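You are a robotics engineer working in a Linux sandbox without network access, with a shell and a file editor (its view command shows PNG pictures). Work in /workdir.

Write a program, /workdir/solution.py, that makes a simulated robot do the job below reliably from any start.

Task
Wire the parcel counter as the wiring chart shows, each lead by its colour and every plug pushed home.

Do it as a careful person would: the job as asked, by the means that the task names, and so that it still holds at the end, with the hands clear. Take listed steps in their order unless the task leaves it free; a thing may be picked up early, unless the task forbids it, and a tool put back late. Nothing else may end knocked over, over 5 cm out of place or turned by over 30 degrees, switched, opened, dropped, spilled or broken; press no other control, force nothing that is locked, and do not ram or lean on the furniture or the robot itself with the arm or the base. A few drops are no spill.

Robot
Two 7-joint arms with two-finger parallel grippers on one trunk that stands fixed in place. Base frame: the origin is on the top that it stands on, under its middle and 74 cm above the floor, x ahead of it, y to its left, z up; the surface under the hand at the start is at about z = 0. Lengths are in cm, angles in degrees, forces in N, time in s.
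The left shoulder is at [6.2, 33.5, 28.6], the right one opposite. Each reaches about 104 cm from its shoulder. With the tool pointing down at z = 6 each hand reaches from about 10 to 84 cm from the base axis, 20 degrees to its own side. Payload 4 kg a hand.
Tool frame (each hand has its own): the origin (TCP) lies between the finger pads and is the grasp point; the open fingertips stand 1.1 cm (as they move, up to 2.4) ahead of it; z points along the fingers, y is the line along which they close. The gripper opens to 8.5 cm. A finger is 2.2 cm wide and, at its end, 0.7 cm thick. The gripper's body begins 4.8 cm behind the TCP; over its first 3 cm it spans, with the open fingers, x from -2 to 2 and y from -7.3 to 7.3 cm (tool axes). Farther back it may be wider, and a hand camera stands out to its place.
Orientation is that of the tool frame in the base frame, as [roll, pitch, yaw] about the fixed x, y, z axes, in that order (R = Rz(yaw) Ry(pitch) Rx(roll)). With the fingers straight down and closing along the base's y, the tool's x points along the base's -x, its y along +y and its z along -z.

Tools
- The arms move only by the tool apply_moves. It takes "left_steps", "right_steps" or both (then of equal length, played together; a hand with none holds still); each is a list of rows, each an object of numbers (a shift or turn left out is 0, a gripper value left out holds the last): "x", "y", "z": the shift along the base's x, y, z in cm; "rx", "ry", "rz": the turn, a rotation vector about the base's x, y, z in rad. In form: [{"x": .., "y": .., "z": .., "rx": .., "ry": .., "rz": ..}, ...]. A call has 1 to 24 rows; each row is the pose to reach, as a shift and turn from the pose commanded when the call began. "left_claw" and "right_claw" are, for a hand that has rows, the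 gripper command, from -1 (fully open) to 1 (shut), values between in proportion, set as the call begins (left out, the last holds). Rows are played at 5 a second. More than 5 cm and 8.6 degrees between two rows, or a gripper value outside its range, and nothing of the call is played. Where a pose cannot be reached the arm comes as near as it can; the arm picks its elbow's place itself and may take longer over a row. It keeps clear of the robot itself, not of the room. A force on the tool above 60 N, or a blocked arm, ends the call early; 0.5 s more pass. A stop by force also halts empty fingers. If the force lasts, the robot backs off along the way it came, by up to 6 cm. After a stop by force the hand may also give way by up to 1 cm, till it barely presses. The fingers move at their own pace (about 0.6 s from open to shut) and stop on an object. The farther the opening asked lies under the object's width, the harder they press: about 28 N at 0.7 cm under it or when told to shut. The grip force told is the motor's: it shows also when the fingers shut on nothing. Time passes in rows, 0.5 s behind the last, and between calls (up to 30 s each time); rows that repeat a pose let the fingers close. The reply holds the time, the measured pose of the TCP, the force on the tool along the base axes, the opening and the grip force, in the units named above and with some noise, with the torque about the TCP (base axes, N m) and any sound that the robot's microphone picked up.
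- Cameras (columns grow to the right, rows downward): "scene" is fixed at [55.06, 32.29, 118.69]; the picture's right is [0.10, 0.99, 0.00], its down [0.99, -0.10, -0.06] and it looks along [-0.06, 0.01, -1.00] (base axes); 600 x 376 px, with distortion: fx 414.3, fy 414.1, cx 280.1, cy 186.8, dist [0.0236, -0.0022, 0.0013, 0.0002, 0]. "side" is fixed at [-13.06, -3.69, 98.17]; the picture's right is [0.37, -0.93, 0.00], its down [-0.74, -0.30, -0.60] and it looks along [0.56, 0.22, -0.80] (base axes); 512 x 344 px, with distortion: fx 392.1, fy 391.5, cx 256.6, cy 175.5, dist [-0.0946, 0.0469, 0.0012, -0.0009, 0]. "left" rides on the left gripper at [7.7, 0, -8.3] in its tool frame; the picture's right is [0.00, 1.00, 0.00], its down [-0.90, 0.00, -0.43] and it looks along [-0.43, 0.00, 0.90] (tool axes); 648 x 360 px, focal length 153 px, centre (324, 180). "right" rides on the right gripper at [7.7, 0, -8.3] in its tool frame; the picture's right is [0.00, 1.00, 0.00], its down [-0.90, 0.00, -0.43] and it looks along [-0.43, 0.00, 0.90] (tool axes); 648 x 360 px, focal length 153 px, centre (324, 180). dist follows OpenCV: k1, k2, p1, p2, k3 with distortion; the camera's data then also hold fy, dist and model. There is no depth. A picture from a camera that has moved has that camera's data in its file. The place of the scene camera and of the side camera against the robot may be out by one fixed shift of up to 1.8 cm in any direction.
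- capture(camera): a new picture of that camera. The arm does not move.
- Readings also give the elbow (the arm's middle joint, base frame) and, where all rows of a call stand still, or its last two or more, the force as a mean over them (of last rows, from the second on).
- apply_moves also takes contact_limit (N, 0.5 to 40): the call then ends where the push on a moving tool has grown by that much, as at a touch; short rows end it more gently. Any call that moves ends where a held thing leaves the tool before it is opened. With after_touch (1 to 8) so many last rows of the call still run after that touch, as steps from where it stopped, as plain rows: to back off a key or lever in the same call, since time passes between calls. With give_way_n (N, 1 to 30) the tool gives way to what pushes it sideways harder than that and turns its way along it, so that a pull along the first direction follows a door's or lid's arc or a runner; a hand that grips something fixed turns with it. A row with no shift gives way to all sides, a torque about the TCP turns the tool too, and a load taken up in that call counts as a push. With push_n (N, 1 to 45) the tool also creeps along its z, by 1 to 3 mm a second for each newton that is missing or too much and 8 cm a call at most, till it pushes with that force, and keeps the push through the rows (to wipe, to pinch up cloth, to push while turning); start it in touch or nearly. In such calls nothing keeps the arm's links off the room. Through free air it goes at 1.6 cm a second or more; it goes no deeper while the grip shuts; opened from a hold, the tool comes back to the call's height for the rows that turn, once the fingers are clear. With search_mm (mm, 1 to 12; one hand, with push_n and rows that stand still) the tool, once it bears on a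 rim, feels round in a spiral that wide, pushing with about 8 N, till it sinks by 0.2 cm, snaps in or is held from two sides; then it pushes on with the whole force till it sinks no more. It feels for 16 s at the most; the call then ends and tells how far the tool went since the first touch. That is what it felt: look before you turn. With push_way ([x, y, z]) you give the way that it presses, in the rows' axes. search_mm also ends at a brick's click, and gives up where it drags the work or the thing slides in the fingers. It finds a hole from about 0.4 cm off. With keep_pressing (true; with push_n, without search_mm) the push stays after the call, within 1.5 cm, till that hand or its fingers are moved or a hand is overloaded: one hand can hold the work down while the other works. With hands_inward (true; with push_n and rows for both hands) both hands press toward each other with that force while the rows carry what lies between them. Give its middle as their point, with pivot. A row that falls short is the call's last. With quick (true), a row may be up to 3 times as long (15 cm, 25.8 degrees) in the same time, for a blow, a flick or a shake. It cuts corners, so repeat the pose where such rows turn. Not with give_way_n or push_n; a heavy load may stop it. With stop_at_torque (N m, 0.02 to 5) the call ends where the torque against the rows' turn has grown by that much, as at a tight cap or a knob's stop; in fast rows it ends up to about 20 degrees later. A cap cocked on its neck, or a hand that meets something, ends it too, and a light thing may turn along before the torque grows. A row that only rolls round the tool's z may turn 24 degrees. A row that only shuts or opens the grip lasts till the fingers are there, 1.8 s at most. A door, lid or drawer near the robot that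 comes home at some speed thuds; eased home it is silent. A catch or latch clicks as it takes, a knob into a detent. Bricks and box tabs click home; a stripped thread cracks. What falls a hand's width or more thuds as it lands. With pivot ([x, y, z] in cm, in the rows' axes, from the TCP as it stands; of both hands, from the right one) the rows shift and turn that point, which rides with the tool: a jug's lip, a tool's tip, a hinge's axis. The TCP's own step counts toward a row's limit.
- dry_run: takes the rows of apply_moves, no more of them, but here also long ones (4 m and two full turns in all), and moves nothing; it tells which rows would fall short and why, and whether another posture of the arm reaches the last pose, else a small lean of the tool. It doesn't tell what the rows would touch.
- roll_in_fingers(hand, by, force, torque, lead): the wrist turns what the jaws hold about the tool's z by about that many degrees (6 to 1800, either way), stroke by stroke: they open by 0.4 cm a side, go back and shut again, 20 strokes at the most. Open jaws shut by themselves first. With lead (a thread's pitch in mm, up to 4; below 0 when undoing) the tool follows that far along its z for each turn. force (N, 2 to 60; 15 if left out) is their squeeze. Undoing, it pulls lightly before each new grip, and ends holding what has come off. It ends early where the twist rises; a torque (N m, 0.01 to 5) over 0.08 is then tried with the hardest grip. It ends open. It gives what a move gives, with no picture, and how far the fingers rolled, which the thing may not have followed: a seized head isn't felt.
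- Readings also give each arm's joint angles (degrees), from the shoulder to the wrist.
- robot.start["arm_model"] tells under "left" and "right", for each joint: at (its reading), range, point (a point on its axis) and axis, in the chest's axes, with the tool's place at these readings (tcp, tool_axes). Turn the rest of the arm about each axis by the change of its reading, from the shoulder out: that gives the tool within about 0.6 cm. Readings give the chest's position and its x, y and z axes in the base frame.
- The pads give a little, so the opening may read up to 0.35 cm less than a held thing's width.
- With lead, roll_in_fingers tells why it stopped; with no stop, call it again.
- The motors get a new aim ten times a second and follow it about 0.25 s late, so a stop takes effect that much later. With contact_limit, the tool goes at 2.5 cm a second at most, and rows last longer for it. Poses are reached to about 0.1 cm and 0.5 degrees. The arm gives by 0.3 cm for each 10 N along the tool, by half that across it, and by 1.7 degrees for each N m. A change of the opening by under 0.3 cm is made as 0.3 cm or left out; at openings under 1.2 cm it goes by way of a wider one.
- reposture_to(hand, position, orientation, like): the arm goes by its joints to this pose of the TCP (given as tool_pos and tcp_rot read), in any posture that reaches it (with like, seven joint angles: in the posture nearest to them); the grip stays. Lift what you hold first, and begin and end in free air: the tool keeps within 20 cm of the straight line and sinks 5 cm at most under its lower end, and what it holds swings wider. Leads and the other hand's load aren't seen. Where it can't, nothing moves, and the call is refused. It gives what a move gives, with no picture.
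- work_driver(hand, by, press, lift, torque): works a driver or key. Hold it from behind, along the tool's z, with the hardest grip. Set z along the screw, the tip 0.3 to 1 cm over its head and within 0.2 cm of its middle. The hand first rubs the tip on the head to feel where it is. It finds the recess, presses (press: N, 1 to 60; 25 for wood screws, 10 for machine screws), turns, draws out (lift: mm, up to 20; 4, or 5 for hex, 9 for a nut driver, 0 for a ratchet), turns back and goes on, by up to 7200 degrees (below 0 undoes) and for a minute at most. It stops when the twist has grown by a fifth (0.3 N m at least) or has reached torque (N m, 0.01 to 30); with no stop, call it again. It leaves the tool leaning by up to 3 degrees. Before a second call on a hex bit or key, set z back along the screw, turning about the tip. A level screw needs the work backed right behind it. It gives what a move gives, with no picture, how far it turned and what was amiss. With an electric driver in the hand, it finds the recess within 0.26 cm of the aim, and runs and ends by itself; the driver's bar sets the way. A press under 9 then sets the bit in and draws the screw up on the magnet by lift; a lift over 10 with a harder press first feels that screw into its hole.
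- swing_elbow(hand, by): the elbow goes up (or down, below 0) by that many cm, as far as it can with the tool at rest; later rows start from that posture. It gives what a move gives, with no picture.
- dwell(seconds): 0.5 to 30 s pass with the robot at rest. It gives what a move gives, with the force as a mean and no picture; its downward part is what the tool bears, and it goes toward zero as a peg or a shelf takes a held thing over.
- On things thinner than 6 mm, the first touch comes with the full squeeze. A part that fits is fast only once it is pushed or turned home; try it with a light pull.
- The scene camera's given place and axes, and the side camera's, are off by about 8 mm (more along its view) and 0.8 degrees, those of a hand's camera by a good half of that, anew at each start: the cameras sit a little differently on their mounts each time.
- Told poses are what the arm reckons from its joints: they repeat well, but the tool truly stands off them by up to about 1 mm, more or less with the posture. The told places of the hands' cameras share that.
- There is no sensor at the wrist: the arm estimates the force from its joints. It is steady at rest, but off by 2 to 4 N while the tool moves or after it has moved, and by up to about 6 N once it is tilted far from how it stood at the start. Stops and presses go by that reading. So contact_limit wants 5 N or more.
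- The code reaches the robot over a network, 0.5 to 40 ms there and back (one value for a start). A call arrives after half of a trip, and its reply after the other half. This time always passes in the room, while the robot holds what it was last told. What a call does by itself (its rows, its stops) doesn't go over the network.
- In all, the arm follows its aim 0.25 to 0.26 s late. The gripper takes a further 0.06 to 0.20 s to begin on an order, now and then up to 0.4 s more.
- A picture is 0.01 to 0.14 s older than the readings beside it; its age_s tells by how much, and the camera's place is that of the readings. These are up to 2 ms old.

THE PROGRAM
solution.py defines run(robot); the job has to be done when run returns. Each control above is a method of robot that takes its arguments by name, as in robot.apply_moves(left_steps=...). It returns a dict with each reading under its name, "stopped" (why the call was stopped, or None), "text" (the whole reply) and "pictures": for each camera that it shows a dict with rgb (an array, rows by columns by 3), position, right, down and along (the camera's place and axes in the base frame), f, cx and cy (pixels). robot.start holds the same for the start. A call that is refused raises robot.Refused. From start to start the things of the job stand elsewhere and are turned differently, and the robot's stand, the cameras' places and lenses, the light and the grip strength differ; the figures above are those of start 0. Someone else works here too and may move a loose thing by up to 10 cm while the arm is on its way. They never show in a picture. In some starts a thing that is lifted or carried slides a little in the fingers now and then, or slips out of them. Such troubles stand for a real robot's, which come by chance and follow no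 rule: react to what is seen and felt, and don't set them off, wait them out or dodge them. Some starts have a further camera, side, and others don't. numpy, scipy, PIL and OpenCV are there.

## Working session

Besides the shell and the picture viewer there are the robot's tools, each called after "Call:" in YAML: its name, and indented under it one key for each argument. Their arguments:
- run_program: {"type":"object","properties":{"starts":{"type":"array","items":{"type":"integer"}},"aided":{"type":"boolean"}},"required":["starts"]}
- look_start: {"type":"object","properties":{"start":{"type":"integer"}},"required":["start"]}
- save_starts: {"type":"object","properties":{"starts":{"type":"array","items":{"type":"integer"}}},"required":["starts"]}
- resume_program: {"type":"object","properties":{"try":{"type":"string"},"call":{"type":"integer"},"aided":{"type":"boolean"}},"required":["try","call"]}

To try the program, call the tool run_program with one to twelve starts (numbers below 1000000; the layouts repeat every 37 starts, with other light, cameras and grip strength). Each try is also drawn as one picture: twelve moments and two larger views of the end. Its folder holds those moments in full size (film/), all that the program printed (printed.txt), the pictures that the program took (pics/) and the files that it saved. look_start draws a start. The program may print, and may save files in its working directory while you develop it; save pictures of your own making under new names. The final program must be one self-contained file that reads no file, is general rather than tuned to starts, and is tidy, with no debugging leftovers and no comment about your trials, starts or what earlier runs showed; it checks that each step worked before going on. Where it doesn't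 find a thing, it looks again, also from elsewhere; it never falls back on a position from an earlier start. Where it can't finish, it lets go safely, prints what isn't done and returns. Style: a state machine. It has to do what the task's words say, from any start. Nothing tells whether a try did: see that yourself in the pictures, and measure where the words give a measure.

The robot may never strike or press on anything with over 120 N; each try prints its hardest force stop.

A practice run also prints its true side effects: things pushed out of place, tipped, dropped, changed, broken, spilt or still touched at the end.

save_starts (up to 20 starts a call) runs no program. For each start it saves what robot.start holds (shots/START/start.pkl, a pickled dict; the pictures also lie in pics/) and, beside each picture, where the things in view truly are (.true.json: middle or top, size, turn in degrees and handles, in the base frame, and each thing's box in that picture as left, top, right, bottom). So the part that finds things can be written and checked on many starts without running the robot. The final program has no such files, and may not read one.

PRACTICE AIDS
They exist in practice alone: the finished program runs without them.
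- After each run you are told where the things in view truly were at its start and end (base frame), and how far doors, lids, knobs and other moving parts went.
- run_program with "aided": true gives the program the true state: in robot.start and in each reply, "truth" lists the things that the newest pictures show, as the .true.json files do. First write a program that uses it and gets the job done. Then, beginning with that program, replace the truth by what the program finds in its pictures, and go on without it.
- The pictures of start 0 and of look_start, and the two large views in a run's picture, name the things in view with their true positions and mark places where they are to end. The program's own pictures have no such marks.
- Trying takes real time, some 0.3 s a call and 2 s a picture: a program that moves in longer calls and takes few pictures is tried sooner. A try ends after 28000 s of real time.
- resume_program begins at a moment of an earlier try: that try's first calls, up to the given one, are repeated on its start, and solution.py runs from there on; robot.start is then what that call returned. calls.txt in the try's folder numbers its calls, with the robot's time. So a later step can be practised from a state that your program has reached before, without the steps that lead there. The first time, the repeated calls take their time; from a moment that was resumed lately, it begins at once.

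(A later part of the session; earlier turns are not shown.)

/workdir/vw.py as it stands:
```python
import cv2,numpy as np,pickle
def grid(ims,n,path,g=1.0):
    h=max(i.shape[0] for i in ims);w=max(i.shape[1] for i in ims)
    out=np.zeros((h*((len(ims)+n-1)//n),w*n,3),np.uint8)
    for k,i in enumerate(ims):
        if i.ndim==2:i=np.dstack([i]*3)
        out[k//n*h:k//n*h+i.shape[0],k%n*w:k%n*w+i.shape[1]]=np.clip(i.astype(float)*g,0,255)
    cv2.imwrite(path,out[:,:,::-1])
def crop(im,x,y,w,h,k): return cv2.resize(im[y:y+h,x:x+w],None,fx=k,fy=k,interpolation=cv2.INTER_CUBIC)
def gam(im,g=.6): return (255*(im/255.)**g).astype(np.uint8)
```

```bash
cd /workdir && sed -n 280,340p src/4_job.py; cat sh.py; cat seq.py; cat lg.py; ls runs | tail -5; ls runs/*028_2033* | head; 
```

```text
        goes_under = gap_between(lead, cable_course(victim.pose, ends[self.mate_of(other)])) < 0.8
        carried_over = gap_between(lead, np.linspace(centre_of(victim), (-4, other.y, 0), 40)) < 0.8
        tautness = ramp(abs(socket.y - mate.y), 15, 26)    # a taut lead that is hooked pulls its plugs out
        return max(buried, 0.6 * dragged, tautness * (goes_under and carried_over))

    def pick_from(self, plugs, wanted, whole_leads):
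        """Pick the plug whose cable harms the others least, or one that is in its way; tells if there is one."""
        view, choices = self.views[0], []
        ends = {socket: plugs[socket].pose if socket in plugs else seat_of(socket) for socket in SOCKETS}
        for socket, plug in plugs.items():
            mate = self.mate_of(socket)
            if socket not in wanted or whole_leads and mate not in plugs and mate not in self.filled:
                continue
            harm = {other: self.harm(socket, other, victim, ends) for other, victim in plugs.items() if other != socket}
            out_of_sight = max(abs(socket.y - view.camera.p[1]) - 19, 0)
            stubborn = self.tries[socket] * max(self.tries[socket], 4) / 8
            cost = (6 * sum(harm.values()) + out_of_sight + stubborn + 0.5 * (mate in plugs)
                    - plug.pose.p[0] / 12 + socket.y / 15)
            choices.append((cost, socket, cable_course(seat_of(socket), ends[mate]), harm))
        if not choices:
            return False
        _, self.socket, course, harm = min(choices, key=lambda choice: choice[0])
        self.keep_off = None
        for other in sorted(harm, key=harm.get, reverse=True):
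            if harm[other] > 0.45 and not self.attempt(("set aside", other)):
                self.socket, self.keep_off = other, course
                break
        self.plug, self.other_end = plugs[self.socket], ends[self.mate_of(self.socket)]
        return True

    def inspect_plug(self):
        """Look at the chosen plug from close by."""
        plug, kind = self.plug, self.socket.kind
        self.attempt(self.socket)
        x, y, _ = centre_of(plug)
        poses = [tool_at(min(x, -4), y, 0, heading, tilt, roll) * Pose((0, 0, -back))
                 for heading in (plug.pose.heading, 0) for roll in (0, 15, -15, 30, -30)
                 for tilt in (0, 15, -12, 30) for back in (8, 13)]
        if not self.arm.visit([pose for pose in poses if hand_is_clear(pose)], kind.width + JAW_PLAY):
            raise Trouble(f"the {plug.colour} plug is out of reach")
        view = self.arm.look()
        self.views.append(view)
        sightings = loose_plugs(view, plug.colour, kind, self.filled)
        for seen in sightings + [plug_lying_at(view, plug.colour, kind, centre_of(plug))]:
            if seen.fit > 0.3 and np.linalg.norm(centre_of(seen) - centre_of(plug)) < 1.8:
                self.plug = seen
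                return self.plan_grip
        print(f"The {plug.colour} plug is no longer where it was seen.")
        return self.choose_plug

    def plan_grip(self):
        """Find a grip that takes the plug to its socket, or else a way to get it to a better place."""
        plug = self.plug
        anywhere = (-1.6, -2.4, -0.8, -3.1, 0.0)
        cables = cable_heights(self.views, plug, {*dict(GRIPS), *anywhere})
        floors = {along: 0.45 if height else 0.2 for along, height in cables.items()}
        failures = self.tries["grip", self.socket]
        if self.lies_under_loose_lead() and not self.attempt(("put off", self.socket)):
            self.tries[self.socket] += 2
            return self.choose_plug
        self.nose_caught = cables[0.0] > 0
from lg import *
import os
# sh.py run:i[:x,y,w,h,k] ...
ims=[];Ls={};box=None
for a in sys.argv[2:]:
    p=a.split(':');L=Ls.setdefault(p[0],None) or Log(p[0]);Ls[p[0]]=L
    if len(p)>2:box=[int(x) for x in p[2].split(',')]
    for i in p[1].split(','):
        im=cv2.imread(L.log[int(i)]['pic'])[:,:,::-1];im=np.ascontiguousarray(gam(crop(im,*box) if box else im,.75));cv2.putText(im,p[0]+':'+i,(3,12),0,.45,(255,255,255));ims.append(im)
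if os.path.exists('v/a.png'):os.remove('v/a.png')
grid(ims,int(sys.argv[1]),'v/a.png')
from lg import *
# seq.py RUN[:ytop[:a-b]] : overview before each inspected plug
ims=[]
for a in sys.argv[1:]:
    r,*o=a.split(':');L=Log(r);c=L.caps('choose_plug');c=sorted({max(k for k in c if k<i) for i in L.caps('inspect_plug')})
    sock=lambda i:next((e['job']['socket'] for e in L.log[i:] if e['state']=='inspect_plug'),None)
    if o:c=[i for i in c if str(sock(i)) in o[0]]
    if o[1:]:c=eval('c[%s]'%o[1].replace('-',':'))
    for i in c:
        n=sock(i);v=L.view(i);g=lattice(np.arange(1,-27,-.125),np.arange(0,-45,-.125)+(41 if n<6 else 2),.8)
        im=np.ascontiguousarray(gam(v.rectify(v.rgb,g),.7));cv2.putText(im,'%s:%d>%s'%(r,i,n),(3,218),0,.45,(255,255,255));ims.append(im)
if os.path.exists('v/a.png'):os.remove('v/a.png')
grid(ims,4,'v/a.png')
from core import *
from vw import *
import pickle,sys,glob,json,os
np.set_printoptions(precision=2,suppress=True,linewidth=190)
KIND=dict(yellow=DATA,red=POWER,green=DATA,blue=LAN,orange=LAN)
NAMES=dict(y='yellow',r='red',g='green',b='blue',o='orange');WIRING=[NAMES[c] for c in 'yrgyrgbboo']
def true_plugs(C,truth):
    out=[]
    for t in truth or []:
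        if t['name'].endswith(' plug'):
            col=t['name'].split()[0];k=KIND[col]
            p=level(*t['centre'],t['yaw']+90)*Pose(((3.6+k.nose)/2-k.nose,0,0))
            out.append(Plug(col,k,C.inverse()*p,t.get('tilt')))
    return out
class Log:
    def __init__(s,n):
        s.dir=glob.glob('runs/'+(n.replace('_','_start') if '_' in n else n+'*'))[0];d=pickle.load(open(s.dir+'/log.pkl','rb'));s.start,s.log,s.notes=d['start'],d['log'],d['notes']
        s.pics=sorted([p for p in glob.glob(s.dir+'/pics/*.png') if '/000_' not in p],key=lambda p:int(os.path.basename(p).split('_')[0]));r=s.start;k=0
        for i,e in enumerate(s.log):
            e['i']=i;e['before']=r
            if e['name']=='capture':e['pic']=s.pics[k] if k<len(s.pics) else None;k+=1
            elif 'reply' in e and e['name']!='dry_run':r=e['reply']
            e['read']=r
    def tool(s,i,key='read'):
        e=s.log[i];j=e['job'];return Pose(*j['counter']).inverse()*Pose(e[key][j['side']+'_tool_pos'],turned('xyz',e[key][j['side']+'_tcp_rot']))
    def force(s,i,key='read'):
        e=s.log[i];j=e['job'];return j['counter'][1].T@e[key][j['side']+'_contact_force']
    def view(s,i):
        e=s.log[i];j=e['job'];side=j['side'];C=Pose(*j['counter']);p=dict(e['reply']['pictures'][side]);p['rgb']=cv2.imread(e['pic'])[:,:,::-1]
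        tool=Pose(s.tool(i).p,C.R.T@told_camera(p).R@CAMERA_MOUNT.R.T);v=View(p,tool*Pose(*j['mount']),tool,e['read'][side+'_finger_gap']);v.truth=true_plugs(C,e['reply'].get('truth'));return v
    def caps(s,state): return [i for i,e in enumerate(s.log) if e['name']=='capture' and e['state']==state]
    def show(s,a,b):
        for e in s.log[a:b]:
            if e['name']=='dry_run':
                if 'every row' not in e.get('reply',{}).get('text',''):print(e['i'],'dry',e.get('refused') or e['reply']['text'][:170])
                continue
            i=e['i'];j=e['job'];t=s.tool(i);r=e['read'];sd=j['side']
            print(i,sd[0],e['state'],j['socket'],e['name'][:5],{k:(len(v) if 'steps' in k else round(v,2) if isinstance(v,float) else v) for k,v in e['args'].items() if k not in('position','orientation','like','hand','camera','push_way')},
              *(() if e['name']=='capture' else (t.p,'h%.0f'%t.heading,'F',s.force(i).round(),r[sd+'_finger_gap'],r['stopped'] or '',e.get('refused',''),[l for l in r['text'].splitlines() if l.startswith('heard')] or '')))
if __name__=='__main__':
    L=Log(sys.argv[1])
    if len(sys.argv)>2:L.show(int(sys.argv[2]),int(sys.argv[3]))
    else:
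        d={}
        for n in L.notes:a,b=n.split(' ',1);d.setdefault(b[:130] if 'File' not in b else b,[]).append(a.strip('[]'))
        print('==',sys.argv[1]);print('\n'.join('[%s%s] %s'%(','.join(v[:5]),'..%d'%len(v)*(len(v)>5),k) for k,v in d.items()))
028_start2031
028_start2033
028_start2055
028_start2061
028_start2062ls: cannot access 'runs/*028_2033*': No such file or directory
```

```bash
cd /workdir && cat src/1_base.py src/9_dev.py
```

```text
"""Wire the parcel counter as its chart shows.

Lengths are in cm and angles in degrees. Unless said otherwise, poses are in the counter's frame:
its origin is on the desk under the middle of the terminal's front, x points into the devices,
y runs along the row toward the scale and z is up. A plug's frame has its origin in the middle of
the body's front face, with x along the nose.
"""
from collections import Counter, namedtuple
from itertools import product

import cv2
import numpy as np
from scipy.ndimage import map_coordinates
from scipy.optimize import least_squares
from scipy.spatial import ConvexHull
from scipy.spatial.transform import Rotation

# ---------------------------------------------------------------- the shapes of the things

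Kind = namedtuple("Kind", "width height nose hole round")
DATA = Kind(1.8, 1.2, 0.9, (1.25, 0.5), False)
POWER = Kind(1.3, 1.3, 1.0, (0.58, 0.58), True)
LAN = Kind(1.6, 1.4, 1.3, (1.22, 0.85), False)
BODY_LENGTH = 2.8
BOOT_LENGTH = 0.8
CABLE_LENGTH = 35.0

# The sockets in the order in which the chart draws them; the terminal's have a light rim.
Socket = namedtuple("Socket", "name y kind rimmed")
SOCKETS = (
    Socket("scale DATA", 31.0, DATA, False),
    Socket("printer POWER", 22.3, POWER, False),
    Socket("printer DATA", 16.7, DATA, False),
    Socket("terminal SCALE", 7.8, DATA, True),
    Socket("terminal POWER", 2.6, POWER, True),
    Socket("terminal PRINTER", -2.6, DATA, True),
    Socket("terminal LAN", -7.8, LAN, True),
    Socket("router LAN", -17.3, LAN, False),
    Socket("router WAN", -23.7, LAN, False),
    Socket("modem LAN", -34.0, LAN, False),
)
SOCKET_HEIGHT = 3.0

# Level patches (shade, height, x from, x to, y from, y to): the devices' tops, then bare desk.
DEVICES = (("white", 6, 0, 5, 29, 42), ("grey", 10, 0, 5, 14, 25), ("black", 6, 1, 13, -10, 10),
           ("white", 6, 1, 10, -27, -14), ("grey", 6, 1, 9, -39, -31))
BARE_DESK = (("wood", 0, -16, -2, 0, 42), ("wood", 0, -16, -2, -42, 0), ("wood", 0, 0, 12, -52, -44),
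             ("wood", 0, 0, 12, 48, 56), ("wood", 0, 17, 23, -40, -14))

# Chromaticities (see chroma) in a picture that is balanced so that the desk has the colour WOOD.
WOOD = np.array([130.0, 96.0, 52.0])
LEAD_TINTS = {"yellow": (0.113, 0.367), "red": (0.42, 0.26), "green": (-0.31, 0.09),
              "blue": (-0.136, -0.286), "orange": (0.31, 0.375)}
TINTS = {**LEAD_TINTS, "wood": (0.117, 0.21), "plain": (0.04, 0.04)}
CABLE_SHARES = {"yellow": 0.45, "red": 0.4, "green": 0.22, "blue": 0.2, "orange": 0.5}    # a thin cable has so much

FULL_GAP = 8.5
FINGERTIP = 2.41      # how far the tips of the nearly shut fingers stand ahead of the TCP
PAD_HALF = 1.1        # half a finger's width
JAW_PLAY = 0.9        # how much wider than a plug the fingers open around it
PUSH_FORCE = 30.0
ARM_STIFFNESS = 18.0  # N for each cm that the tool lags behind its aim in a level push
HOME_WITHIN = 0.4     # how far out of its socket a plug that has just been pushed home may seem to be
STAYS_WITHIN = 0.2    # and how much farther out it may seem later on
MOST_SKEW = 1.5       # a plug that is turned more than this in its socket has been tugged loose
CARRY_HEIGHT = 5.5    # of a plug's axis: clear of the plugs that are already in

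# Ways to hold a plug for pushing it in, the best first: where along it the pads' middle is, and their tilt.
GRIPS = ((-1.6, 8), (-1.6, 16), (-1.9, 4), (-1.7, 0), (-2.3, 0), (-1.5, 24), (-2.1, -4), (-1.4, 30), (-1.3, 36))


class Trouble(Exception):
    """A step did not go as it should."""


# ---------------------------------------------------------------- geometry

class Pose:
    """A place p with axes R."""

    def __init__(self, p=(0, 0, 0), R=np.eye(3)):
        self.p, self.R = np.array(p, float), np.array(R, float)

    def __mul__(self, other):
        return Pose(self.apply(other.p), self.R @ other.R)

    def apply(self, points):
        return np.asarray(points, float) @ self.R.T + self.p

    def inverse(self):
        return Pose(-self.R.T @ self.p, self.R.T)

    def moved(self, x=0.0, y=0.0, z=0.0):
        return Pose(self.p + (x, y, z), self.R)

    def raised_to(self, z):
        return self.moved(z=max(z - self.p[2], 0.0))

    def way_to(self, other):
        """The shift and the rotation vector (rad) that lead to the other pose."""
        return other.p - self.p, Rotation.from_matrix(other.R @ self.R.T).as_rotvec()

    @property
    def heading(self):
        """Where a plug's nose points, or a tool's camera looks, seen from above."""
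        return np.degrees(np.arctan2(-self.R[0, 1], self.R[1, 1]))


def turned(axes, angles):
    return Rotation.from_euler(axes, angles, degrees=True).as_matrix()


def level(x, y, z, heading=0.0):
    return Pose((x, y, z), turned("z", heading))


def tool_at(x, y, z, heading=0.0, tilt=0.0, roll=0.0):
    """The tool pointing down, its fingers tilted toward the heading and rolled about it."""
    return Pose((x, y, z), turned("ZXY", (heading, roll, 180 - tilt)))


def small_pose(numbers):
    """The pose of a shift and a rotation vector."""
    return Pose(numbers[:3], Rotation.from_rotvec(numbers[3:6]).as_matrix())


def steps_along(poses, stride=4.0, turn=7.0):
    """Evenly spaced poses from the first pose (left out) through all the others."""
    steps = []
    for a, b in zip(poses, poses[1:]):
        shift, rotation = a.way_to(b)
        count = int(max(np.linalg.norm(shift) / stride, np.degrees(np.linalg.norm(rotation)) / turn)) + 1
        steps += [Pose(a.p + shift * part, Rotation.from_rotvec(rotation * part).as_matrix() @ a.R)
                  for part in np.arange(1, count + 1) / count]
    return steps


def lattice(xs, ys, zs):
    """The points of a grid; an axis given as a single number is dropped."""
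    axes = [np.asarray(values, float) for values in (xs, ys, zs)]
    points = np.stack(np.meshgrid(*axes, indexing="ij"), -1)
    return points.reshape([len(axis) for axis in axes if axis.ndim] + [3])


def ramp(value, zero, one):
    return np.clip((value - zero) / (one - zero), 0, 1)


def seat_of(socket):
    """The pose of a plug that is home in this socket."""
    return level(0, socket.y, SOCKET_HEIGHT)


CAMERA_MOUNT = Pose((7.7, 0, -8.3), turned("zy", (90, -25.48)))




# ---- development recorder
import pickle as _pk, time as _tm, traceback as _tb, sys as _sys, io as _io
class _Rec:
    def __init__(s, robot):
        s._r=robot; s.start=robot.start; s.Refused=robot.Refused; s.log=[]; s.job=None; s.state=None
    def __getattr__(s, name):
        def f(**k):
            e=dict(name=name,args=k,state=s.state); s.log.append(e)
            j=s.job
            e['job']=dict(side=j.arm.side,counter=(j.cell.counter.p,j.cell.counter.R),mount=(j.arm.mount.p,j.arm.mount.R),
                hold=j.hold and (j.hold.p,j.hold.R),socket=j.socket and SOCKETS.index(j.socket),filled=[SOCKETS.index(x) for x in j.filled],
                plug=j.plug and (j.plug.pose.p,j.plug.pose.R),seat=j.seat and j.seat.p,mounts=[a.calibrated and (a.mount.p,a.mount.R) for a in j.cell.arms])
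            try: r=getattr(s._r,name)(**k)
            except s.Refused as x: e['refused']=str(x); raise
            e['reply']={a:b for a,b in r.items() if a!='pictures'}
            e['reply']['pictures']={c:{a:b for a,b in p.items() if a!='rgb'} for c,p in r['pictures'].items()}
            return r
        return f
_RESUME=None
def run(robot):
    rec=_Rec(robot); job=Job(rec); rec.job=job; t0=_tm.time(); notes=[]
    def note(*a): notes.append('[%d] '%len(rec.log)+' '.join(map(str,a)))
    globals()['print']=note
    import functools
    for n in [n for n,f in vars(Job).items() if callable(f) and f.__code__.co_argcount==1 and n not in('run','__init__','arm_for')]:
        def wrap(f,n=n):
            @functools.wraps(f)
            def g():
                old=rec.state; rec.state=n
                if n in('shift_plug','rake_plug','right_plug'): note('~'+n,SOCKETS.index(job.socket),'aside'*(job.keep_off is not None))
                try: return f()
                finally: rec.state=old
            return g
        setattr(job,n,wrap(getattr(job,n)))
    if _RESUME: _RESUME(job)
    try: job.run()
    except Exception: note(_tb.format_exc()[-900:])
    finally:
        st={a:b for a,b in robot.start.items() if a!='pictures'}
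        st['pictures']={c:{a:b for a,b in p.items() if a!='rgb'} for c,p in robot.start['pictures'].items()}
        _pk.dump(dict(start=st,log=rec.log,notes=notes),open('log.pkl','wb'))
        _sys.stdout.write('%d notes; %s (%.0f s real)\n'%(len(notes),notes[-1][-300:],_tm.time()-t0))
```

```bash
cd /workdir && python3 seq.py 028_2033:012345:0-16; python3 lg.py 028_2030
```

```text
== 028_2030
[129] ~shift_plug 2 aside
[194] ~shift_plug 2 
[275] grip_plug: stopped in row 8 (left hand): the force on the tool changed by as much as was asked; the commanded pose now lies on the
[312] grip_plug: the fingers missed the blue plug
[331,356] No loose blue plug was found for router LAN.
[340,365,426,441] The plug of router LAN is not home.
[383,399] ~shift_plug 7 
[384] shift_plug: stopped in row 5 (left hand): the held thing left the tool; the commanded pose is now the measured one
[420,434] No snap at router LAN.
[458,473] The plug of router WAN is not home.
[467,482] No snap at router WAN.
[500,515] The plug of terminal POWER is not home.
[509,524] No snap at terminal POWER.
[569] Every plug is home.
```

View /workdir/v/a.png

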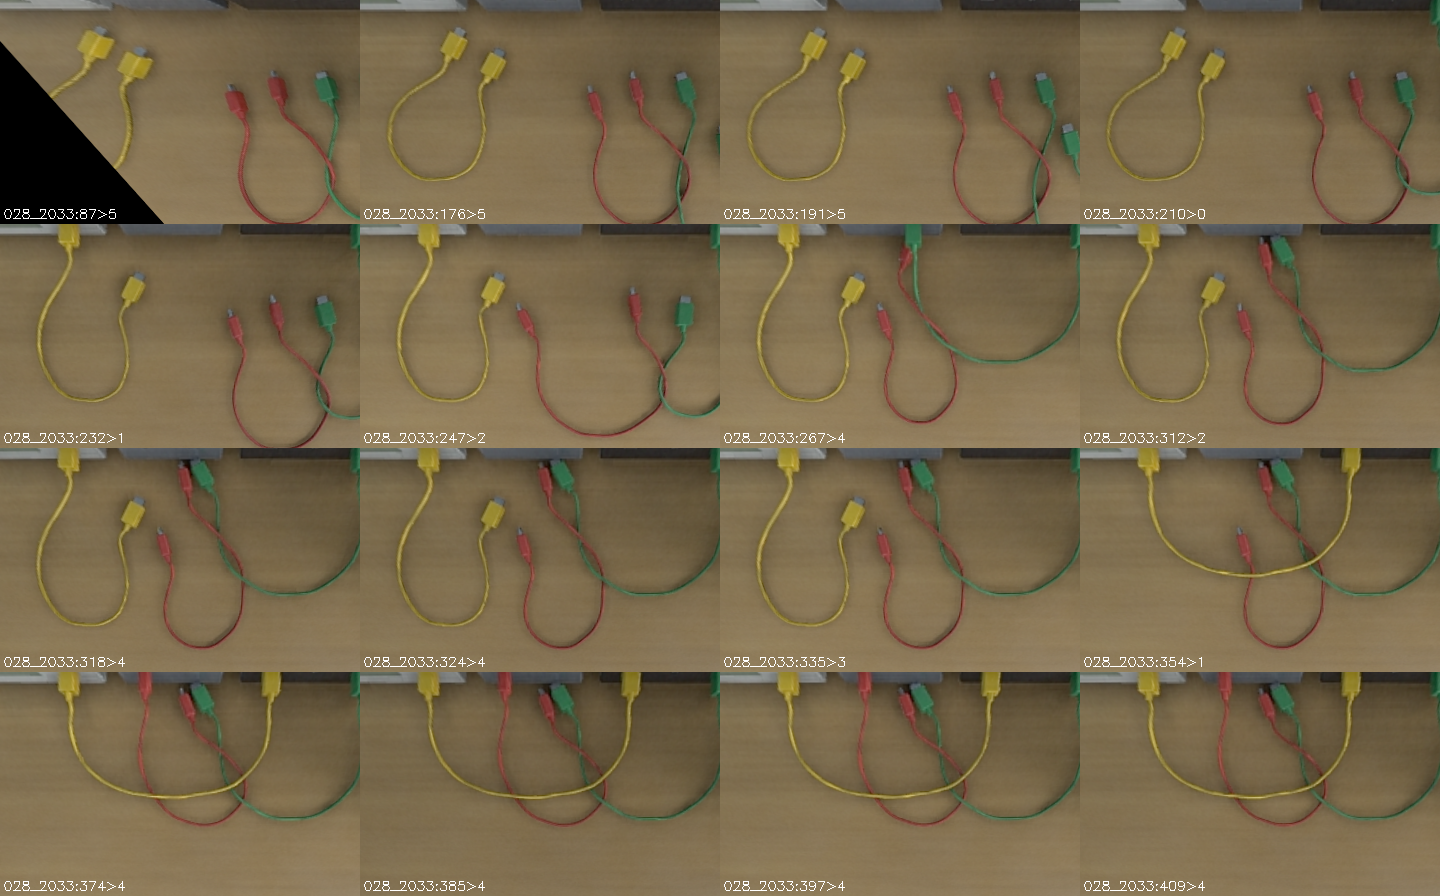

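```bash
cd /workdir && cat src/3_arm.py
```

```text
# ---------------------------------------------------------------- the arms

Plan = namedtuple("Plan", "ease option approach postures")
EASY = 0.6            # a plan with this much room to every limit is taken without looking further
WRIST = (0, 0, -31)   # the middle of the wrist, in the tool's frame

# In the base frame: points on the trunk's post and head, and on the outside of its foot and of the bracket on that.
TRUNK = np.vstack([np.linspace((-1, 0, 11), (-18, 0, 76), 12), lattice(-11, (-6, 0, 6), 83)])
TRUNK_FOOT = np.vstack([lattice(np.linspace(-7, 7.2, 9), (-2.8, 0, 2.8), (9.2, 11.2)).reshape(-1, 3)]
                       + [level(0, 0, 0, turn).apply([(5.4, 0, 0), (5.4, 0, 2), (4, 0, 4), (4, 0, 7)])
                          for turn in range(0, 360, 20)])

# Points on the edges of the nearly shut gripper and of its camera, in the tool's frame.
GRIPPER_PROFILE = np.array([(1.1, 2.1, 2.4), (1.1, 2.7, 0), (1.4, 3.2, -2), (2, 5, -4.5), (2, 6, -6),
                            (2.6, 6.5, -8), (3.8, 4, -10), (4, 4, -18)])
GRIPPER_EDGE = np.linspace(GRIPPER_PROFILE[:-1], GRIPPER_PROFILE[1:], 5).reshape(-1, 3)
HAND_PARTS = (np.vstack([GRIPPER_EDGE * (x, y, 1) for x, y in product((1, -1), repeat=2)]),
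              lattice((3, 10.3), (-2.4, 2.4), (-7.2, -12)).reshape(-1, 3))
HAND = np.vstack(HAND_PARTS)
HAND_FACES = [ConvexHull(part).equations for part in HAND_PARTS]

WORK_SPACE = lattice((-14, -4), np.arange(-36, 37, 12), (20, 40)).reshape(-1, 3)    # where a working hand goes


def least_distance(limbs, points):
    """For each set of points on an arm, how near it comes to these points."""
    return np.linalg.norm(limbs[:, :, None] - points, axis=3).min((1, 2))


def hand_is_clear(pose):
    """Whether the hand keeps off the devices at this pose, also with its fingers open around a plug."""
    x, y, z = pose.apply(HAND * (1, 1.12, 1)).T
    return not any(np.any((y > y0 - 2) & (y < y1 + 2) & ((x > -0.15) & (z < top + 0.8) | (x > 4) & (z < 19)))
                   for _, top, _, _, y0, y1 in DEVICES)


def route(start, goal):
    """Waypoints from one pose to another that pass over the leads and keep off the devices."""
    shift, rotation = start.way_to(goal)
    near = np.linalg.norm(shift[:2]) < 4 and np.linalg.norm(rotation) < 0.6
    for height in (0, 9, 15, 23)[0 if near else 1:]:
        way = [start.raised_to(height), goal.raised_to(height), goal]
        if all(map(hand_is_clear, steps_along(way[:2], 2))):
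            break
    return [pose for pose, before in zip(way[:2], (start, goal)) if pose.p[2] > before.p[2] + 0.3] + [goal]


class Arm:
    """One arm with its gripper and camera: what it reads, where it can go, and moving it there."""

    def __init__(self, cell, side):
        self.cell, self.side = cell, side
        self.model = {key: np.array(value, float) for key, value in cell.robot.start["arm_model"][side].items()}
        self.mount = CAMERA_MOUNT
        self.calibrated = False
        self.chance = np.random.default_rng(0)
        self.aim = self.base_pose    # the pose last commanded, from which a call's rows count

    # readings

    def read(self, name):
        return np.array(self.cell.readings[f"{self.side}_{name}"], float)

    @property
    def base_pose(self):
        return Pose(self.read("tool_pos"), turned("xyz", self.read("tcp_rot")))

    @property
    def pose(self):
        return self.cell.counter.inverse() * self.base_pose

    @property
    def gap(self):
        return float(self.read("finger_gap"))

    @property
    def holds_something(self):
        return self.gap > 0.9

    @property
    def posture(self):
        return self.read("joint angles")[None]

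    @property
    def shoulder(self):
        return self.forward(self.posture)[0][0, 1]

    @property
    def beside_the_row(self):
        return self.shoulder[0] > -15

    @property
    def other(self):
        return next(arm for arm in self.cell.arms if arm is not self)

    def look(self):
        picture = self.cell.robot.capture(camera=self.side)["pictures"][self.side]
        tool = Pose(self.pose.p, self.cell.counter.R.T @ told_camera(picture).R @ CAMERA_MOUNT.R.T)
        return View(picture, tool * self.mount, tool, self.gap)

    # kinematics, for many postures at once

    def forward(self, postures):
        """Points on the joints' axes with the TCP as the last, the joints' axes and the tool's axes."""
        start = self.cell.robot.start
        chest = self.cell.counter.inverse() * Pose(start["chest position"], np.transpose(start["chest axes"]))
        axes_now, origin = np.tile(chest.R, (len(postures), 1, 1)), chest.p
        points, axes = [], []
        turns = np.radians(postures - self.model["at"]).T
        for point, axis, turn in zip(self.model["point"], self.model["axis"], turns):
            points.append(axes_now @ point + origin)
            axes.append(axes_now @ axis)
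            axes_now = axes_now @ Rotation.from_rotvec(np.outer(turn, axis)).as_matrix()
            origin = points[-1] - axes_now @ point
        points.append(axes_now @ self.model["tcp"] + origin)
        return np.stack(points, 1), np.stack(axes, 1), axes_now @ self.model["tool_axes"].T

    def solve(self, postures, pose, rounds):
        """The postures that the least joint motion leads to at this pose, and whether they reach it."""
        for _ in range(rounds):
            points, axes, tool_axes = self.forward(postures)
            effect = np.concatenate([np.cross(axes, points[:, -1:] - points[:, :-1]) / 30, axes], 2)
            turn = Rotation.from_matrix(pose.R @ tool_axes.transpose(0, 2, 1)).as_rotvec()
            miss = np.hstack([(pose.p - points[:, -1]) / 30, turn])
            normal = effect.transpose(0, 2, 1) @ effect + 1e-4 * np.eye(6)
            change = np.degrees(effect @ np.linalg.solve(normal, miss[..., None]))[..., 0]
            postures = postures + change / np.maximum(np.abs(change).max(1, keepdims=True) / 25, 1)
        return postures, np.linalg.norm(miss, axis=1) < 0.01

    def limbs(self, postures):
        """Points along the upper arm, the forearm and the hand."""
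        joints = self.forward(postures)[0][:, [1, 3, 5, 7]]
        return np.concatenate([joints[:, :-1] + part * np.diff(joints, axis=1) for part in (0.25, 0.5, 0.75, 1)], 1)

    def rooms(self, postures, obstacles):
        """For each kind of limit, how much room each posture has to it: 0 is none, 1 is ample."""
        low, high = self.model["range"].T
        limbs = self.limbs(postures)
        x, y, z = np.moveaxis(limbs, 2, 0)
        trunk, other_arm = (least_distance(limbs, points) for points in obstacles)
        side_wall = max(self.shoulder[1] + 3, 52)
        chart_or_wall = np.where((z > 46) | (y < -42), 29, 18)
        shelf = 62 - np.maximum(x, 0) / 4
        return np.array([(np.minimum(postures - low, high - postures) / (20, 15, 20, 6, 20, 10, 20)).min(1),
                         (postures[:, 3] - 8) / 20,            # a nearly straight elbow
                         0.5 + np.abs(postures[:, 5]) / 30,    # a nearly straight wrist
                         (z[:, -3] - 22) / 15,                 # a low elbow
                         (side_wall - y.max(1)) / 4,
                         (side_wall - 4 - y[:, -1]) / 4,       # the hand is wider than the arm
                         (chart_or_wall - x).min(1) / 4,
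                         np.max([-9 - x, y + 40, shelf - z], 0).min(1) / 4,
                         (trunk - 8) / 4,
                         (other_arm - 14.5) / 4])

    def ease(self, postures, obstacles):
        """How much room each posture has to its nearest limit."""
        return np.minimum(self.rooms(postures, obstacles).min(0), 1)

    def obstacles(self):
        """Points on the trunk and points on the other arm."""
        return self.cell.counter.inverse().apply(TRUNK), self.other.limbs(self.other.posture)[0]

    def clears_trunk(self, pose):
        """Whether the hand keeps off the trunk's foot at this pose."""
        foot = (self.cell.counter * pose).inverse().apply(TRUNK_FOOT)
        return all((foot @ faces[:, :3].T + faces[:, 3]).max(1).min() > 0.8 for faces in HAND_FACES)

    def follow(self, postures, poses):
        """The postures after going through these poses, and the least ease on the way."""
        obstacles = self.obstacles()
        first = self.ease(postures, obstacles)
        least = np.ones(len(postures))
        for count, pose in enumerate(steps_along(poses, 5, 10)):
            postures, reached = self.solve(postures, pose, 3)
            ease = np.where(reached & self.clears_trunk(pose), self.ease(postures, obstacles), -9)
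            getting_out = (ease > first) & (count < 3)
            least = np.where(getting_out, least, np.minimum(least, ease))
            if least.max() <= 0:
                break
        return postures, np.minimum(least, ease)

    # planning

    def within_reach(self, poses):
        shoulder = self.shoulder
        return all(24 < np.linalg.norm(pose.apply(WRIST) - shoulder) < 73.2 and self.clears_trunk(pose)
                   for pose in poses)

    def free_air_near(self, pose):
        """High poses near this one, at which the arm can change its posture."""
        shoulder, other_arm = self.shoulder[:2], self.obstacles()[1][:, :2]
        for y in np.linspace(pose.p[1], 0, 8):
            out = np.array([min(pose.p[0], -6), y]) - shoulder
            out *= np.clip(np.linalg.norm(out), 34, 55) / np.linalg.norm(out)
            if np.linalg.norm(other_arm - shoulder - out, axis=1).min() > 22:
                break
        return [tool_at(*(shoulder + out), 28, pose.heading + turn) for turn in (0, 40, -40)] + [pose.raised_to(28)]

    def plan_straight(self, option, poses):
        way = route(self.pose, poses[0])
        ease = self.follow(self.posture, [self.pose] + way + poses[1:])[1][0]
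        if ease > 0 and "fall short" in self.cell.ask("dry_run", **self.rows(way + poses[1:]))["text"]:
            ease = 0
        return Plan(ease, option, way, ())

    def plan_with_new_posture(self, option, poses):
        places = self.free_air_near(self.pose)
        here = next((pose for pose in places if self.plan_straight(0, [pose]).ease > 0.1), places[0])
        there = self.free_air_near(poses[0])[0]
        start = self.follow(self.posture, [self.pose] + route(self.pose, here))[0]
        start = np.clip(self.solve(start, here, 10)[0], *self.model["range"].T)
        seeds = self.chance.uniform(*self.model["range"].T, (400, 7))
        postures, reached = self.solve(seeds, there, 30)
        obstacles = self.obstacles()
        postures = (postures + 180) % 360 - 180
        postures = postures[reached & (self.ease(postures, obstacles) > 0.3)]
        way = route(there, poses[0])
        if not len(postures):
            return Plan(-1, option, way, ())
        eases = self.follow(postures, [there] + way + poses[1:])[1]
        for part in np.linspace(0.1, 1, 19):
            passing = start + part * (postures - start)
            height = self.forward(passing)[0][:, -1, 2]
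            eases = np.min([eases, 2 * self.ease(passing, obstacles), (height - 20) / 3], 0)
        elbow_height = self.forward(postures)[0][:, 3, 2]
        variety = self.chance.uniform(0, 0.1 * min(self.cell.setbacks, 4), len(postures))
        best = np.argmax(eases + elbow_height / 100 - np.abs(postures - start).sum(1) / 3000 + variety)
        return Plan(eases[best], option, way, (here, postures[best]))

    def plan(self, options):
        """A plan for the first of these lists of poses that the arm follows easily, or the easiest."""
        usable = [(index, poses) for index, poses in enumerate(options) if self.within_reach(poses)]
        plans = []
        for planner, count in ((self.plan_straight, 16), (self.plan_with_new_posture, 5)):
            for index, poses in usable[:count]:
                plans.append(planner(index, poses))
                if plans[-1].ease >= EASY:
                    return plans[-1]
        best = max(plans, key=lambda plan: plan.ease - 0.15 * bool(plan.postures), default=None)
        return best if best and best.ease > 0.05 else None

    # moving

    def change_posture(self, goal):
        """Turn the joints evenly to these angles."""
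        start = self.posture[0]
        for posture in np.linspace(start, goal, int(np.abs(goal - start).max() / 60) + 2)[1:]:
            points, _, tool_axes = self.forward(posture[None])
            pose = self.cell.counter * Pose(points[0, -1], tool_axes[0])
            self.cell.call("reposture_to", hand=self.side, position=pose.p.tolist(), like=posture.tolist(),
                           orientation=Rotation.from_matrix(pose.R).as_euler("xyz", degrees=True).tolist())
            self.aim = self.base_pose if self.cell.readings["stopped"] else pose
            self.cell.expect_no_stop()

    def begin(self, plan, gap=None):
        """Go to the first pose of the planned option."""
        if plan.postures:
            here, goal = plan.postures
            self.move(*route(self.pose, here))
            self.change_posture(goal)
        self.move(*plan.approach, gap=gap, rest=1)

    def visit(self, poses, gap=None):
        """Go to the first of these poses that the arm can take; tells whether there was one."""
        plan = self.plan([[pose] for pose in poses])
        if plan:
            self.begin(plan, gap)
        return bool(plan)

    def rows(self, steps):
        """These poses as the rows of a call."""
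        shifts = [np.ravel(self.aim.way_to(self.cell.counter * step)).tolist() for step in steps]
        return {f"{self.side}_steps": [dict(zip(("x", "y", "z", "rx", "ry", "rz"), shift)) for shift in shifts]}

    def play(self, steps, gap=None, **options):
        """One call with these poses as its rows."""
        if gap is not None:
            options[f"{self.side}_claw"] = float(np.clip(1 - 2 * gap / FULL_GAP, -1, 1))
        reply = self.cell.call("apply_moves", **self.rows(steps), **options)
        cut_short = reply["stopped"] or "search_mm" in options or "out of reach" in reply["text"]
        self.aim = self.base_pose if cut_short else self.cell.counter * steps[-1]

    def distance_to(self, pose):
        """How far the tool is from this pose; a degree counts as 0.15 cm."""
        shift, rotation = self.pose.way_to(pose)
        return max(np.linalg.norm(shift), 0.15 * np.degrees(np.linalg.norm(rotation)))

    def move(self, *poses, gap=None, stride=4.0, rest=0, **options):
        """Go through these poses in free air, and take out what is left to the last of them."""
        steps = steps_along((self.pose,) + poses, stride) + [poses[-1]] * rest
        for first in range(0, len(steps), 20):
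            self.play(steps[first:first + 20], gap, **options)
            self.cell.expect_no_stop()
        if self.distance_to(poses[-1]) > 0.14:
            self.aim = self.base_pose
            if self.distance_to(poses[-1]) > 1.5:
                raise Trouble(f"the {self.side} arm fell short of its goal")
            self.play(steps_along([self.pose, poses[-1], poses[-1]]), **options)
            self.cell.expect_no_stop()

    def set_gap(self, gap):
        self.play([self.pose] * 4, gap)

    def make_way(self):
        """Get out of the other arm's way."""
        if self.beside_the_row:
            self.tuck_in()
        else:
            self.park()

    def tuck_in(self):
        """Fold the arm away between the row, the wall and the shelves, if it is close to the work."""
        distance = least_distance(self.limbs(self.posture), WORK_SPACE)[0]
        if distance > 17:
            return
        goals = np.empty((0, 7))
        for bearing, height in product(range(10, 71, 10), (14, 17, 21)):
            pose = Pose(level(*self.shoulder[:2], height, bearing).apply((23, 0, 0)), self.pose.R)
            postures, reached = self.solve(self.posture + self.chance.normal(0, 25, (100, 7)), pose, 20)
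            elbow_off_the_chart = self.forward(postures)[0][:, 3, 0] < 8
            goals = np.vstack([goals, postures[reached & elbow_off_the_chart & hand_is_clear(pose)]])
        obstacles = self.obstacles()
        least_rooms = np.minimum(self.rooms(self.posture, obstacles) - 0.1, 0.1)
        safe = self.ease(goals, obstacles) > 0.1
        for passing in np.linspace(self.posture, goals, 10):
            safe &= (self.rooms(passing, obstacles) > least_rooms).all(0)
        gains = safe * (least_distance(self.limbs(goals), WORK_SPACE) - distance)
        if gains.max(initial=0) > 1.5:
            self.change_posture(goals[gains.argmax()])

    def park(self):
        """Take the hand up and out to its own side, if it is over the work."""
        x, y, _ = self.pose.p
        if abs(y) > 55:
            return
        shoulder = self.shoulder
        outward = np.sign(shoulder[1] - self.other.shoulder[1])
        wrist_turn = self.pose.heading - np.degrees(np.arctan2(y - shoulder[1], x - shoulder[0]))
        self.visit([tool_at(*level(*shoulder, outward * swing).apply((29, 0, 0))[:2], 42, outward * swing + wrist_turn)
                    for swing in (45, 30, 15, 0, -15, -30)])


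class Cell:
    """The robot, its latest readings and where the counter stands in its base frame."""

    def __init__(self, robot):
        self.robot = robot
        self.readings = robot.start
        self.counter = Pose()
        self.setbacks = 0
        self.popped = False    # whether a plug has been heard to come out
        self.arms = [Arm(self, "left"), Arm(self, "right")]

    def ask(self, name, **arguments):
        try:
            return getattr(self.robot, name)(**arguments)
        except self.robot.Refused as refusal:
            raise Trouble(f"{name} was refused: {refusal}") from refusal

    def call(self, name, **arguments):
        self.readings = self.ask(name, **arguments)
        self.popped |= self.heard("pop")
        return self.readings

    def expect_no_stop(self):
        if self.readings["stopped"]:
            raise Trouble(self.readings["stopped"])

    def heard(self, *sounds):
        return any(line.startswith("heard") and sound in line
                   for line in self.readings["text"].splitlines() for sound in sounds)
```

```bash
cd /workdir && sed -n 215,484p src/2_vision.py
```

```text
        span = np.arange(-reach, reach, 0.02)
        points = point + lattice(0, span, span).reshape(-1, 3)
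        scores = self.at(points)
        close = np.linalg.norm(points - points[scores.argmax()], axis=1) < 0.25
        weights = close * np.maximum(scores - 0.85 * scores.max(), 1e-9)
        return weights @ points / weights.sum(), scores.max()


def counter_error(views):
    """The counter's true pose in the frame of its rough one, from its sockets; None if too few show."""
    matches = [SocketMatch(view, socket, 6) for view in views for socket in SOCKETS
               if abs(view.camera.p[1] - socket.y) < 14]
    middle = np.array([0, np.mean([match.socket.y for match in matches]), 0])
    shifts = lattice(np.arange(-3.5, 3.5, 0.07), np.arange(-3.5, 3.5, 0.07), 0).reshape(-1, 3)

    def placed(numbers):
        return level(*(middle + numbers[:3]), numbers[3]) * Pose(-middle)

    def best_at(heading):
        frame = placed(np.array([0, 0, 0, heading]))
        total = sum(match.at(frame.apply(seat_of(match.socket).p) + shifts) for match in matches)
        return total.max(), np.append(shifts[total.argmax()], heading)

    numbers = max(map(best_at, np.arange(-6, 6, 0.2)), key=lambda entry: entry[0])[1]
    sightings = []
    for match in matches:
        point, score = match.best_near(placed(numbers).apply(seat_of(match.socket).p), 0.35)
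        if score > 0.55:
            sightings.append((match.view, match.socket, match.view.project(point)))
    if len({socket for _, socket, _ in sightings}) < 5:
        return None

    def misses(guess):
        frame = placed(guess)
        return np.append([view.project(frame.apply(seat_of(socket).p)) - pixel
                          for view, socket, pixel in sightings], 3 * guess[2])

    fit = least_squares(misses, numbers, loss="soft_l1", f_scale=0.4)
    return placed(fit.x * (1, 1, 0, 1)) if np.median(np.abs(fit.fun)) < 0.7 else None


def chart_colours(view):
    """The lead colour of each socket, read off the chart's row of plugs; None if it can't be read."""
    colours = list(LEAD_TINTS)
    grid = lattice(30, np.arange(40, -40, -0.1), np.arange(5, 50, 0.2))
    shares = np.array([view.rectify(view.share(colour), grid).T for colour in colours])
    readings = Counter()
    for line in np.moveaxis(shares, 1, 0):
        edges = np.flatnonzero(np.diff(line.max(0) > 0.45, prepend=False, append=False))
        marks = tuple(colours[(line[:, a:b] ** 2).sum(1).argmax()]
                      for a, b in zip(edges[::2], edges[1::2]) if b - a > 3)
        leads = Counter((colour, socket.kind) for colour, socket in zip(marks, SOCKETS))
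        if len(marks) == len(SOCKETS) and len(set(marks)) == len(leads) and set(leads.values()) == {2}:
            readings[marks] += 1
    if not readings or max(readings.values()) < 3:
        return None
    return dict(zip(SOCKETS, max(readings, key=readings.get)))


# ---------------------------------------------------------------- finding plugs

Plug = namedtuple("Plug", "colour kind pose fit")

# How far a plug may be from its guessed pose: along its own axes (cm) and about them (rad).
ON_DESK = (1, 1, 0.003, 0.003, 0.003, 0.5)
IN_HAND = (0.5, 0.1, 0.5, 0.003, 0.1, 0.003)
IN_SOCKET = (0.5, 0.2, 0.01, 0.003, 0.01, 0.05)


def body_corners(kind):
    """Points whose convex hull is a plug's body."""
    if kind.round:
        around = np.linspace(0, 2 * np.pi, 24, endpoint=False)
        rings = ((0, 0.41), (-0.15, 0.5), (0.2 - BODY_LENGTH, 0.5), (-BODY_LENGTH, 0.39))
        return np.array([(x, kind.width * r * np.cos(a), kind.width * r * np.sin(a))
                         for x, r in rings for a in around])
    half = np.array([BODY_LENGTH, kind.width, kind.height]) / 2
    return np.array([(half - bevel) * signs for signs in product((1, -1), repeat=3)
                     for bevel in 0.07 * (1 - np.eye(3))]) - (half[0], 0, 0)


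def outline(view, kind, pose):
    """Points on a plug body's outline (in its frame), off its boot, with their normals in the picture."""
    corners = body_corners(kind)
    pixels = view.project(pose.apply(corners))
    hull = cv2.convexHull(pixels.astype(np.float32), returnPoints=False)[:, 0]
    points, normals = [], []
    for a, b in zip(hull, np.roll(hull, -1)):
        side = pixels[b] - pixels[a]
        count = min(round(np.linalg.norm(side)), 60)
        for part in (np.arange(count) + 0.5) / max(count, 1):
            points.append(corners[a] + part * (corners[b] - corners[a]))
            normals.append((side[1], -side[0]) / np.linalg.norm(side))
    points, normals = np.reshape(points, (-1, 3)), np.reshape(normals, (-1, 2))
    boot = pose.apply(lattice(-BODY_LENGTH - np.linspace(0, 1.4, 12), 0, 0))
    scale = view.focal[0] / max((boot[0] - view.camera.p) @ view.camera.R[:, 2], 1)
    to_boot = np.linalg.norm(view.project(pose.apply(points))[:, None] - view.project(boot), axis=2).min(1)
    keep = to_boot > 0.36 * scale + 1.5
    behind, _, above = level(*pose.p, pose.heading + 180).inverse().apply(view.camera.p)
    if above < 0.5 * behind:    # seen so flatly, the top shows glare in place of its colour
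        keep &= points[:, 0] < 0.3 - BODY_LENGTH
    return points[keep], normals[keep]


def colour_edges(view, colour, pixels, normals, reach, exact):
    """Where the colour ends along each normal, and whether it ends within reach at all."""
    along = np.arange(-reach, reach + 0.01, 0.25)
    lines = pixels[:, None] + along[:, None] * normals[:, None]
    cover = values_at(view.share(colour), lines)
    if exact:
        ends_here = (cover[:, :4].mean(1) > 0.5) & (cover[:, -4:].mean(1) < 0.5)
        hues = np.stack([values_at(view.rgb[..., channel], lines) for channel in range(3)], -1)
        hues -= hues.mean(-1, keepdims=True)
        hues -= hues[:, -4:].mean(1, keepdims=True)
        inside = hues[:, :4].mean(1, keepdims=True)
        cover = ends_here[:, None] * (hues * inside).sum(-1) / ((inside ** 2).sum(-1) + 1e-6)
    falls = (cover[:, :-1] >= 0.5) & (cover[:, 1:] < 0.5)
    index = np.where(falls, np.abs(along[:-1]), np.inf).argmin(1)
    before, after = (cover[np.arange(len(index)), index + step] for step in (0, 1))
    offsets = along[index] + 0.25 * (before - 0.5) / np.maximum(before - after, 1e-6)
    shaded_rim = 0.2
    return pixels + (offsets[:, None] + shaded_rim) * normals, falls.any(1)


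def fit_plug(view, colour, kind, guess, freedom):
    """The plug near the guessed pose whose outline fits the picture; its fit is the share that does."""
    middle = Pose((-BODY_LENGTH / 2, 0, 0))
    numbers, fit, hidden = np.zeros(6), 0.0, view.hidden_by_others(colour)

    def posed(values):
        return guess * middle * small_pose(values) * middle.inverse()

    for reach, exact in ((7, False), (4, False), (2.5, True), (2.5, True)):
        points, normals = outline(view, kind, posed(numbers))
        pixels = view.project(posed(numbers).apply(points))
        edges, found = colour_edges(view, colour, pixels, normals, reach, exact)
        visible = values_at(hidden, pixels) < 0.5
        found &= visible
        if found.sum() < 8:
            return Plug(colour, kind, guess, 0.0)

        def misses(values):
            miss = ((view.project(posed(values).apply(points)) - edges) * normals).sum(1)[found] * 6 / reach
            return np.append(np.sign(miss) * np.sqrt(np.log1p(miss ** 2)), values / freedom)

        result = least_squares(misses, numbers, x_scale=np.minimum(freedom, 0.2), ftol=1e-4)
        numbers, fit = result.x, (np.abs(result.fun[:-6]) < 1.2).sum() / max(visible.sum(), 0.7 * len(found))
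    return Plug(colour, kind, posed(numbers), fit)


def plug_resting_at(view, colour, kind, place):
    """The plug that rests level on the desk about this place, whichever way it points."""
    share = view.share(colour)
    middle = np.array([BODY_LENGTH / 2, 0, 0])
    core = 0.8 * (body_corners(kind)[::4 if kind.round else 3] + middle)
    places = lattice(*(value + np.arange(-0.9, 1, 0.3) for value in place[:2]), kind.height / 2).reshape(-1, 3)
    headings = np.arange(0, 180, 7.5)
    soft = cv2.GaussianBlur(share, (0, 0), 1.2)
    filled = np.array([values_at(soft, view.project(places[:, None] + level(0, 0, 0, heading).apply(core))).mean(1)
                       for heading in headings])
    turn, spot = np.unravel_index(filled.argmax(), filled.shape)
    plug = fit_plug(view, colour, kind, level(*places[spot], headings[turn]) * Pose(middle), ON_DESK)
    metal = view.share("plain")
    nose = lattice(np.linspace(0.3, 0.9, 5), (-0.12, 0.12), 0)
    tails = np.array([level(0.8, 0, -0.1, bend).apply(lattice(np.linspace(-0.4, 2.2, 12), 0, 0))
                      for bend in range(-45, 46, 9)])

    def nosiness(end):
        cable = values_at(share, view.project(end.apply(tails))).mean(1).max()
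        return values_at(metal, view.project(end.apply(nose))).mean() - 2 * cable

    nose_end = max((plug.pose, plug.pose * level(-BODY_LENGTH, 0, 0, 180)), key=nosiness)
    return fit_plug(view, colour, kind, nose_end, ON_DESK)


def plug_lying_at(view, colour, kind, place):
    """The plug about this place; if it lies on its side, its kind has width and height swapped."""
    flat = plug_resting_at(view, colour, kind, place)
    if flat.fit > 0.7 or kind.width < kind.height + 0.4:
        return flat
    on_its_side = plug_resting_at(view, colour, kind._replace(width=kind.height, height=kind.width), place)
    return on_its_side if on_its_side.fit > flat.fit + 0.2 else flat


def loose_plugs(view, colour, kind, filled_sockets, least_fit=0.5):
    """The plugs of this colour that lie on the desk, the best fitting first."""
    cell = 0.15
    share = view.share(colour) * view.unhidden()
    for socket in filled_sockets:
        view.blank(share, seat_of(socket).apply(lattice((0.6, -3.4), (-1.1, 1.1), (-0.9, 0.9))))
    x, y, height = view.camera.p
    grid = lattice(np.arange(x - 20, 0, cell), y + np.arange(-1.3, 1.3, cell / height) * height, kind.height / 2)
    own = (view.rectify(share, grid) > 0.5).astype(np.float32)
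    hidden = view.rectify(view.hidden_by_others(colour), grid)
    solid = cv2.GaussianBlur(np.maximum(own, 0.4 * hidden), (0, 0), 0.55 / cell)
    plugs = []
    for _ in range(6):
        if solid.max() < 0.6:
            break
        place = grid.reshape(-1, 3)[solid.argmax()]
        solid[np.linalg.norm(grid - place, axis=2) < 1.7] = 0
        plug = plug_lying_at(view, colour, kind, place)
        on_desk = plug.pose.apply((kind.nose, 0, 0))[0] < 0.6
        new = all(np.linalg.norm(centre_of(plug) - centre_of(other)) > 1.2 for other in plugs)
        if plug.fit > least_fit and on_desk and new:
            plugs.append(plug)
    return sorted(plugs, key=lambda plug: -plug.fit)


def plug_in_hand(view, plug, expected):
    """The held plug as seen near its expected pose, also if it has tipped between the fingers."""
    guesses = [expected * Pose((-BODY_LENGTH / 2, 0, 0), turned("y", tip)) * Pose((BODY_LENGTH / 2, 0, 0))
               for tip in (0, 20, -20)]
    straight, *tipped = (fit_plug(view, plug.colour, plug.kind, guess, IN_HAND) for guess in guesses)
    return max(straight, *tipped, key=lambda one: one.fit + 0.2 * (one is straight))


def plug_in_socket(view, colour, socket):
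    """The plug that is wholly or partly in this socket, or None."""
    guesses = [seat_of(socket).moved(x=-out) for out in (0, socket.kind.nose - 0.2)]
    plug = max((fit_plug(view, colour, socket.kind, guess, IN_SOCKET) for guess in guesses), key=lambda one: one.fit)
    return plug if plug.fit > 0.5 and -socket.kind.nose - 0.7 < plug.pose.p[0] < 0.8 else None


def centre_of(plug):
    return plug.pose.apply((-BODY_LENGTH / 2, 0, 0))


def rests_on(view, plug, colour):
    """Whether a plug lies on or against a cable of this colour, rather than under it or apart from it."""
    def most_within(margin):
        across = np.linspace(-1, 1, 12) * (plug.kind.width / 2 + margin)
        patch = lattice(np.linspace(-BODY_LENGTH - 2 * margin, -0.3, 20), across, 0)
        return values_at(view.leads([colour]), view.project(plug.pose.apply(patch))).max()
    return most_within(0.7) > 1.2 > most_within(-0.3)


def desk_room(view, plug, y):
    """Spots on the desk about this place along the row, and how far each is from any lead but the plug."""
    cell, middle = 0.25, centre_of(plug)
    grid = lattice(np.arange(-28, -2, cell), y + np.arange(-20, 20, cell), middle[2])
    taken = (view.rectify(cv2.dilate(view.leads(), None), grid) > 1) | (view.rectify(view.unhidden(), grid) < 1)
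    bare = np.pad(~taken | (np.linalg.norm(grid - middle, axis=2) < 2), 1).astype(np.uint8)
    room = cell * cv2.distanceTransform(bare, cv2.DIST_L2, 5)[1:-1, 1:-1]
    return grid[::4, ::4].reshape(-1, 3), room[::4, ::4].ravel()


def cable_heights(views, plug, places, colours=LEAD_TINTS):
    """For each place along a plug, the height of a cable that is in the fingers' way there; 0 if none is.

    The last view has to show the cable, and no other view may show that there is none.
    """
    heights = np.arange(0.2, 3.5, 0.3)
    lengthwise = np.arange(min(places) - 1.2, max(places) + 1.21, 0.1)
    half = plug.kind.width / 2 + 1.25
    on_desk = level(*plug.pose.p[:2], 0, plug.pose.heading)
    cells = on_desk.apply(lattice(lengthwise, np.arange(-half, half, 0.1), heights))
    boot = lattice((-BODY_LENGTH, -BODY_LENGTH - 2), (-0.4, 0.4), (-0.3, 0.3))
    nose = lattice((0, plug.kind.nose), *np.outer(plug.kind.hole, (-0.5, 0.5)))
    taken = True
    for view in views:
        known = view.unhidden()
        for part in (body_corners(plug.kind), boot, nose):
            view.blank(known, plug.pose.apply(part))
        pixels = view.project(cells)
        seen = values_at(cv2.erode(known, np.ones((5, 5))), pixels) > 0.9
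        taken = taken & ((values_at(view.leads(colours), pixels) > 1) | ~seen)
    counts = {place: (taken & seen)[np.abs(lengthwise - place) < 1.2].sum((0, 1)) for place in places}
    return {place: heights[count >= 0.7 * count.max()].mean() if count.max() > 10 else 0.0
            for place, count in counts.items()}
```

```bash
cd /workdir && python3 seq.py 028_2030
```

```text
(no output)
```

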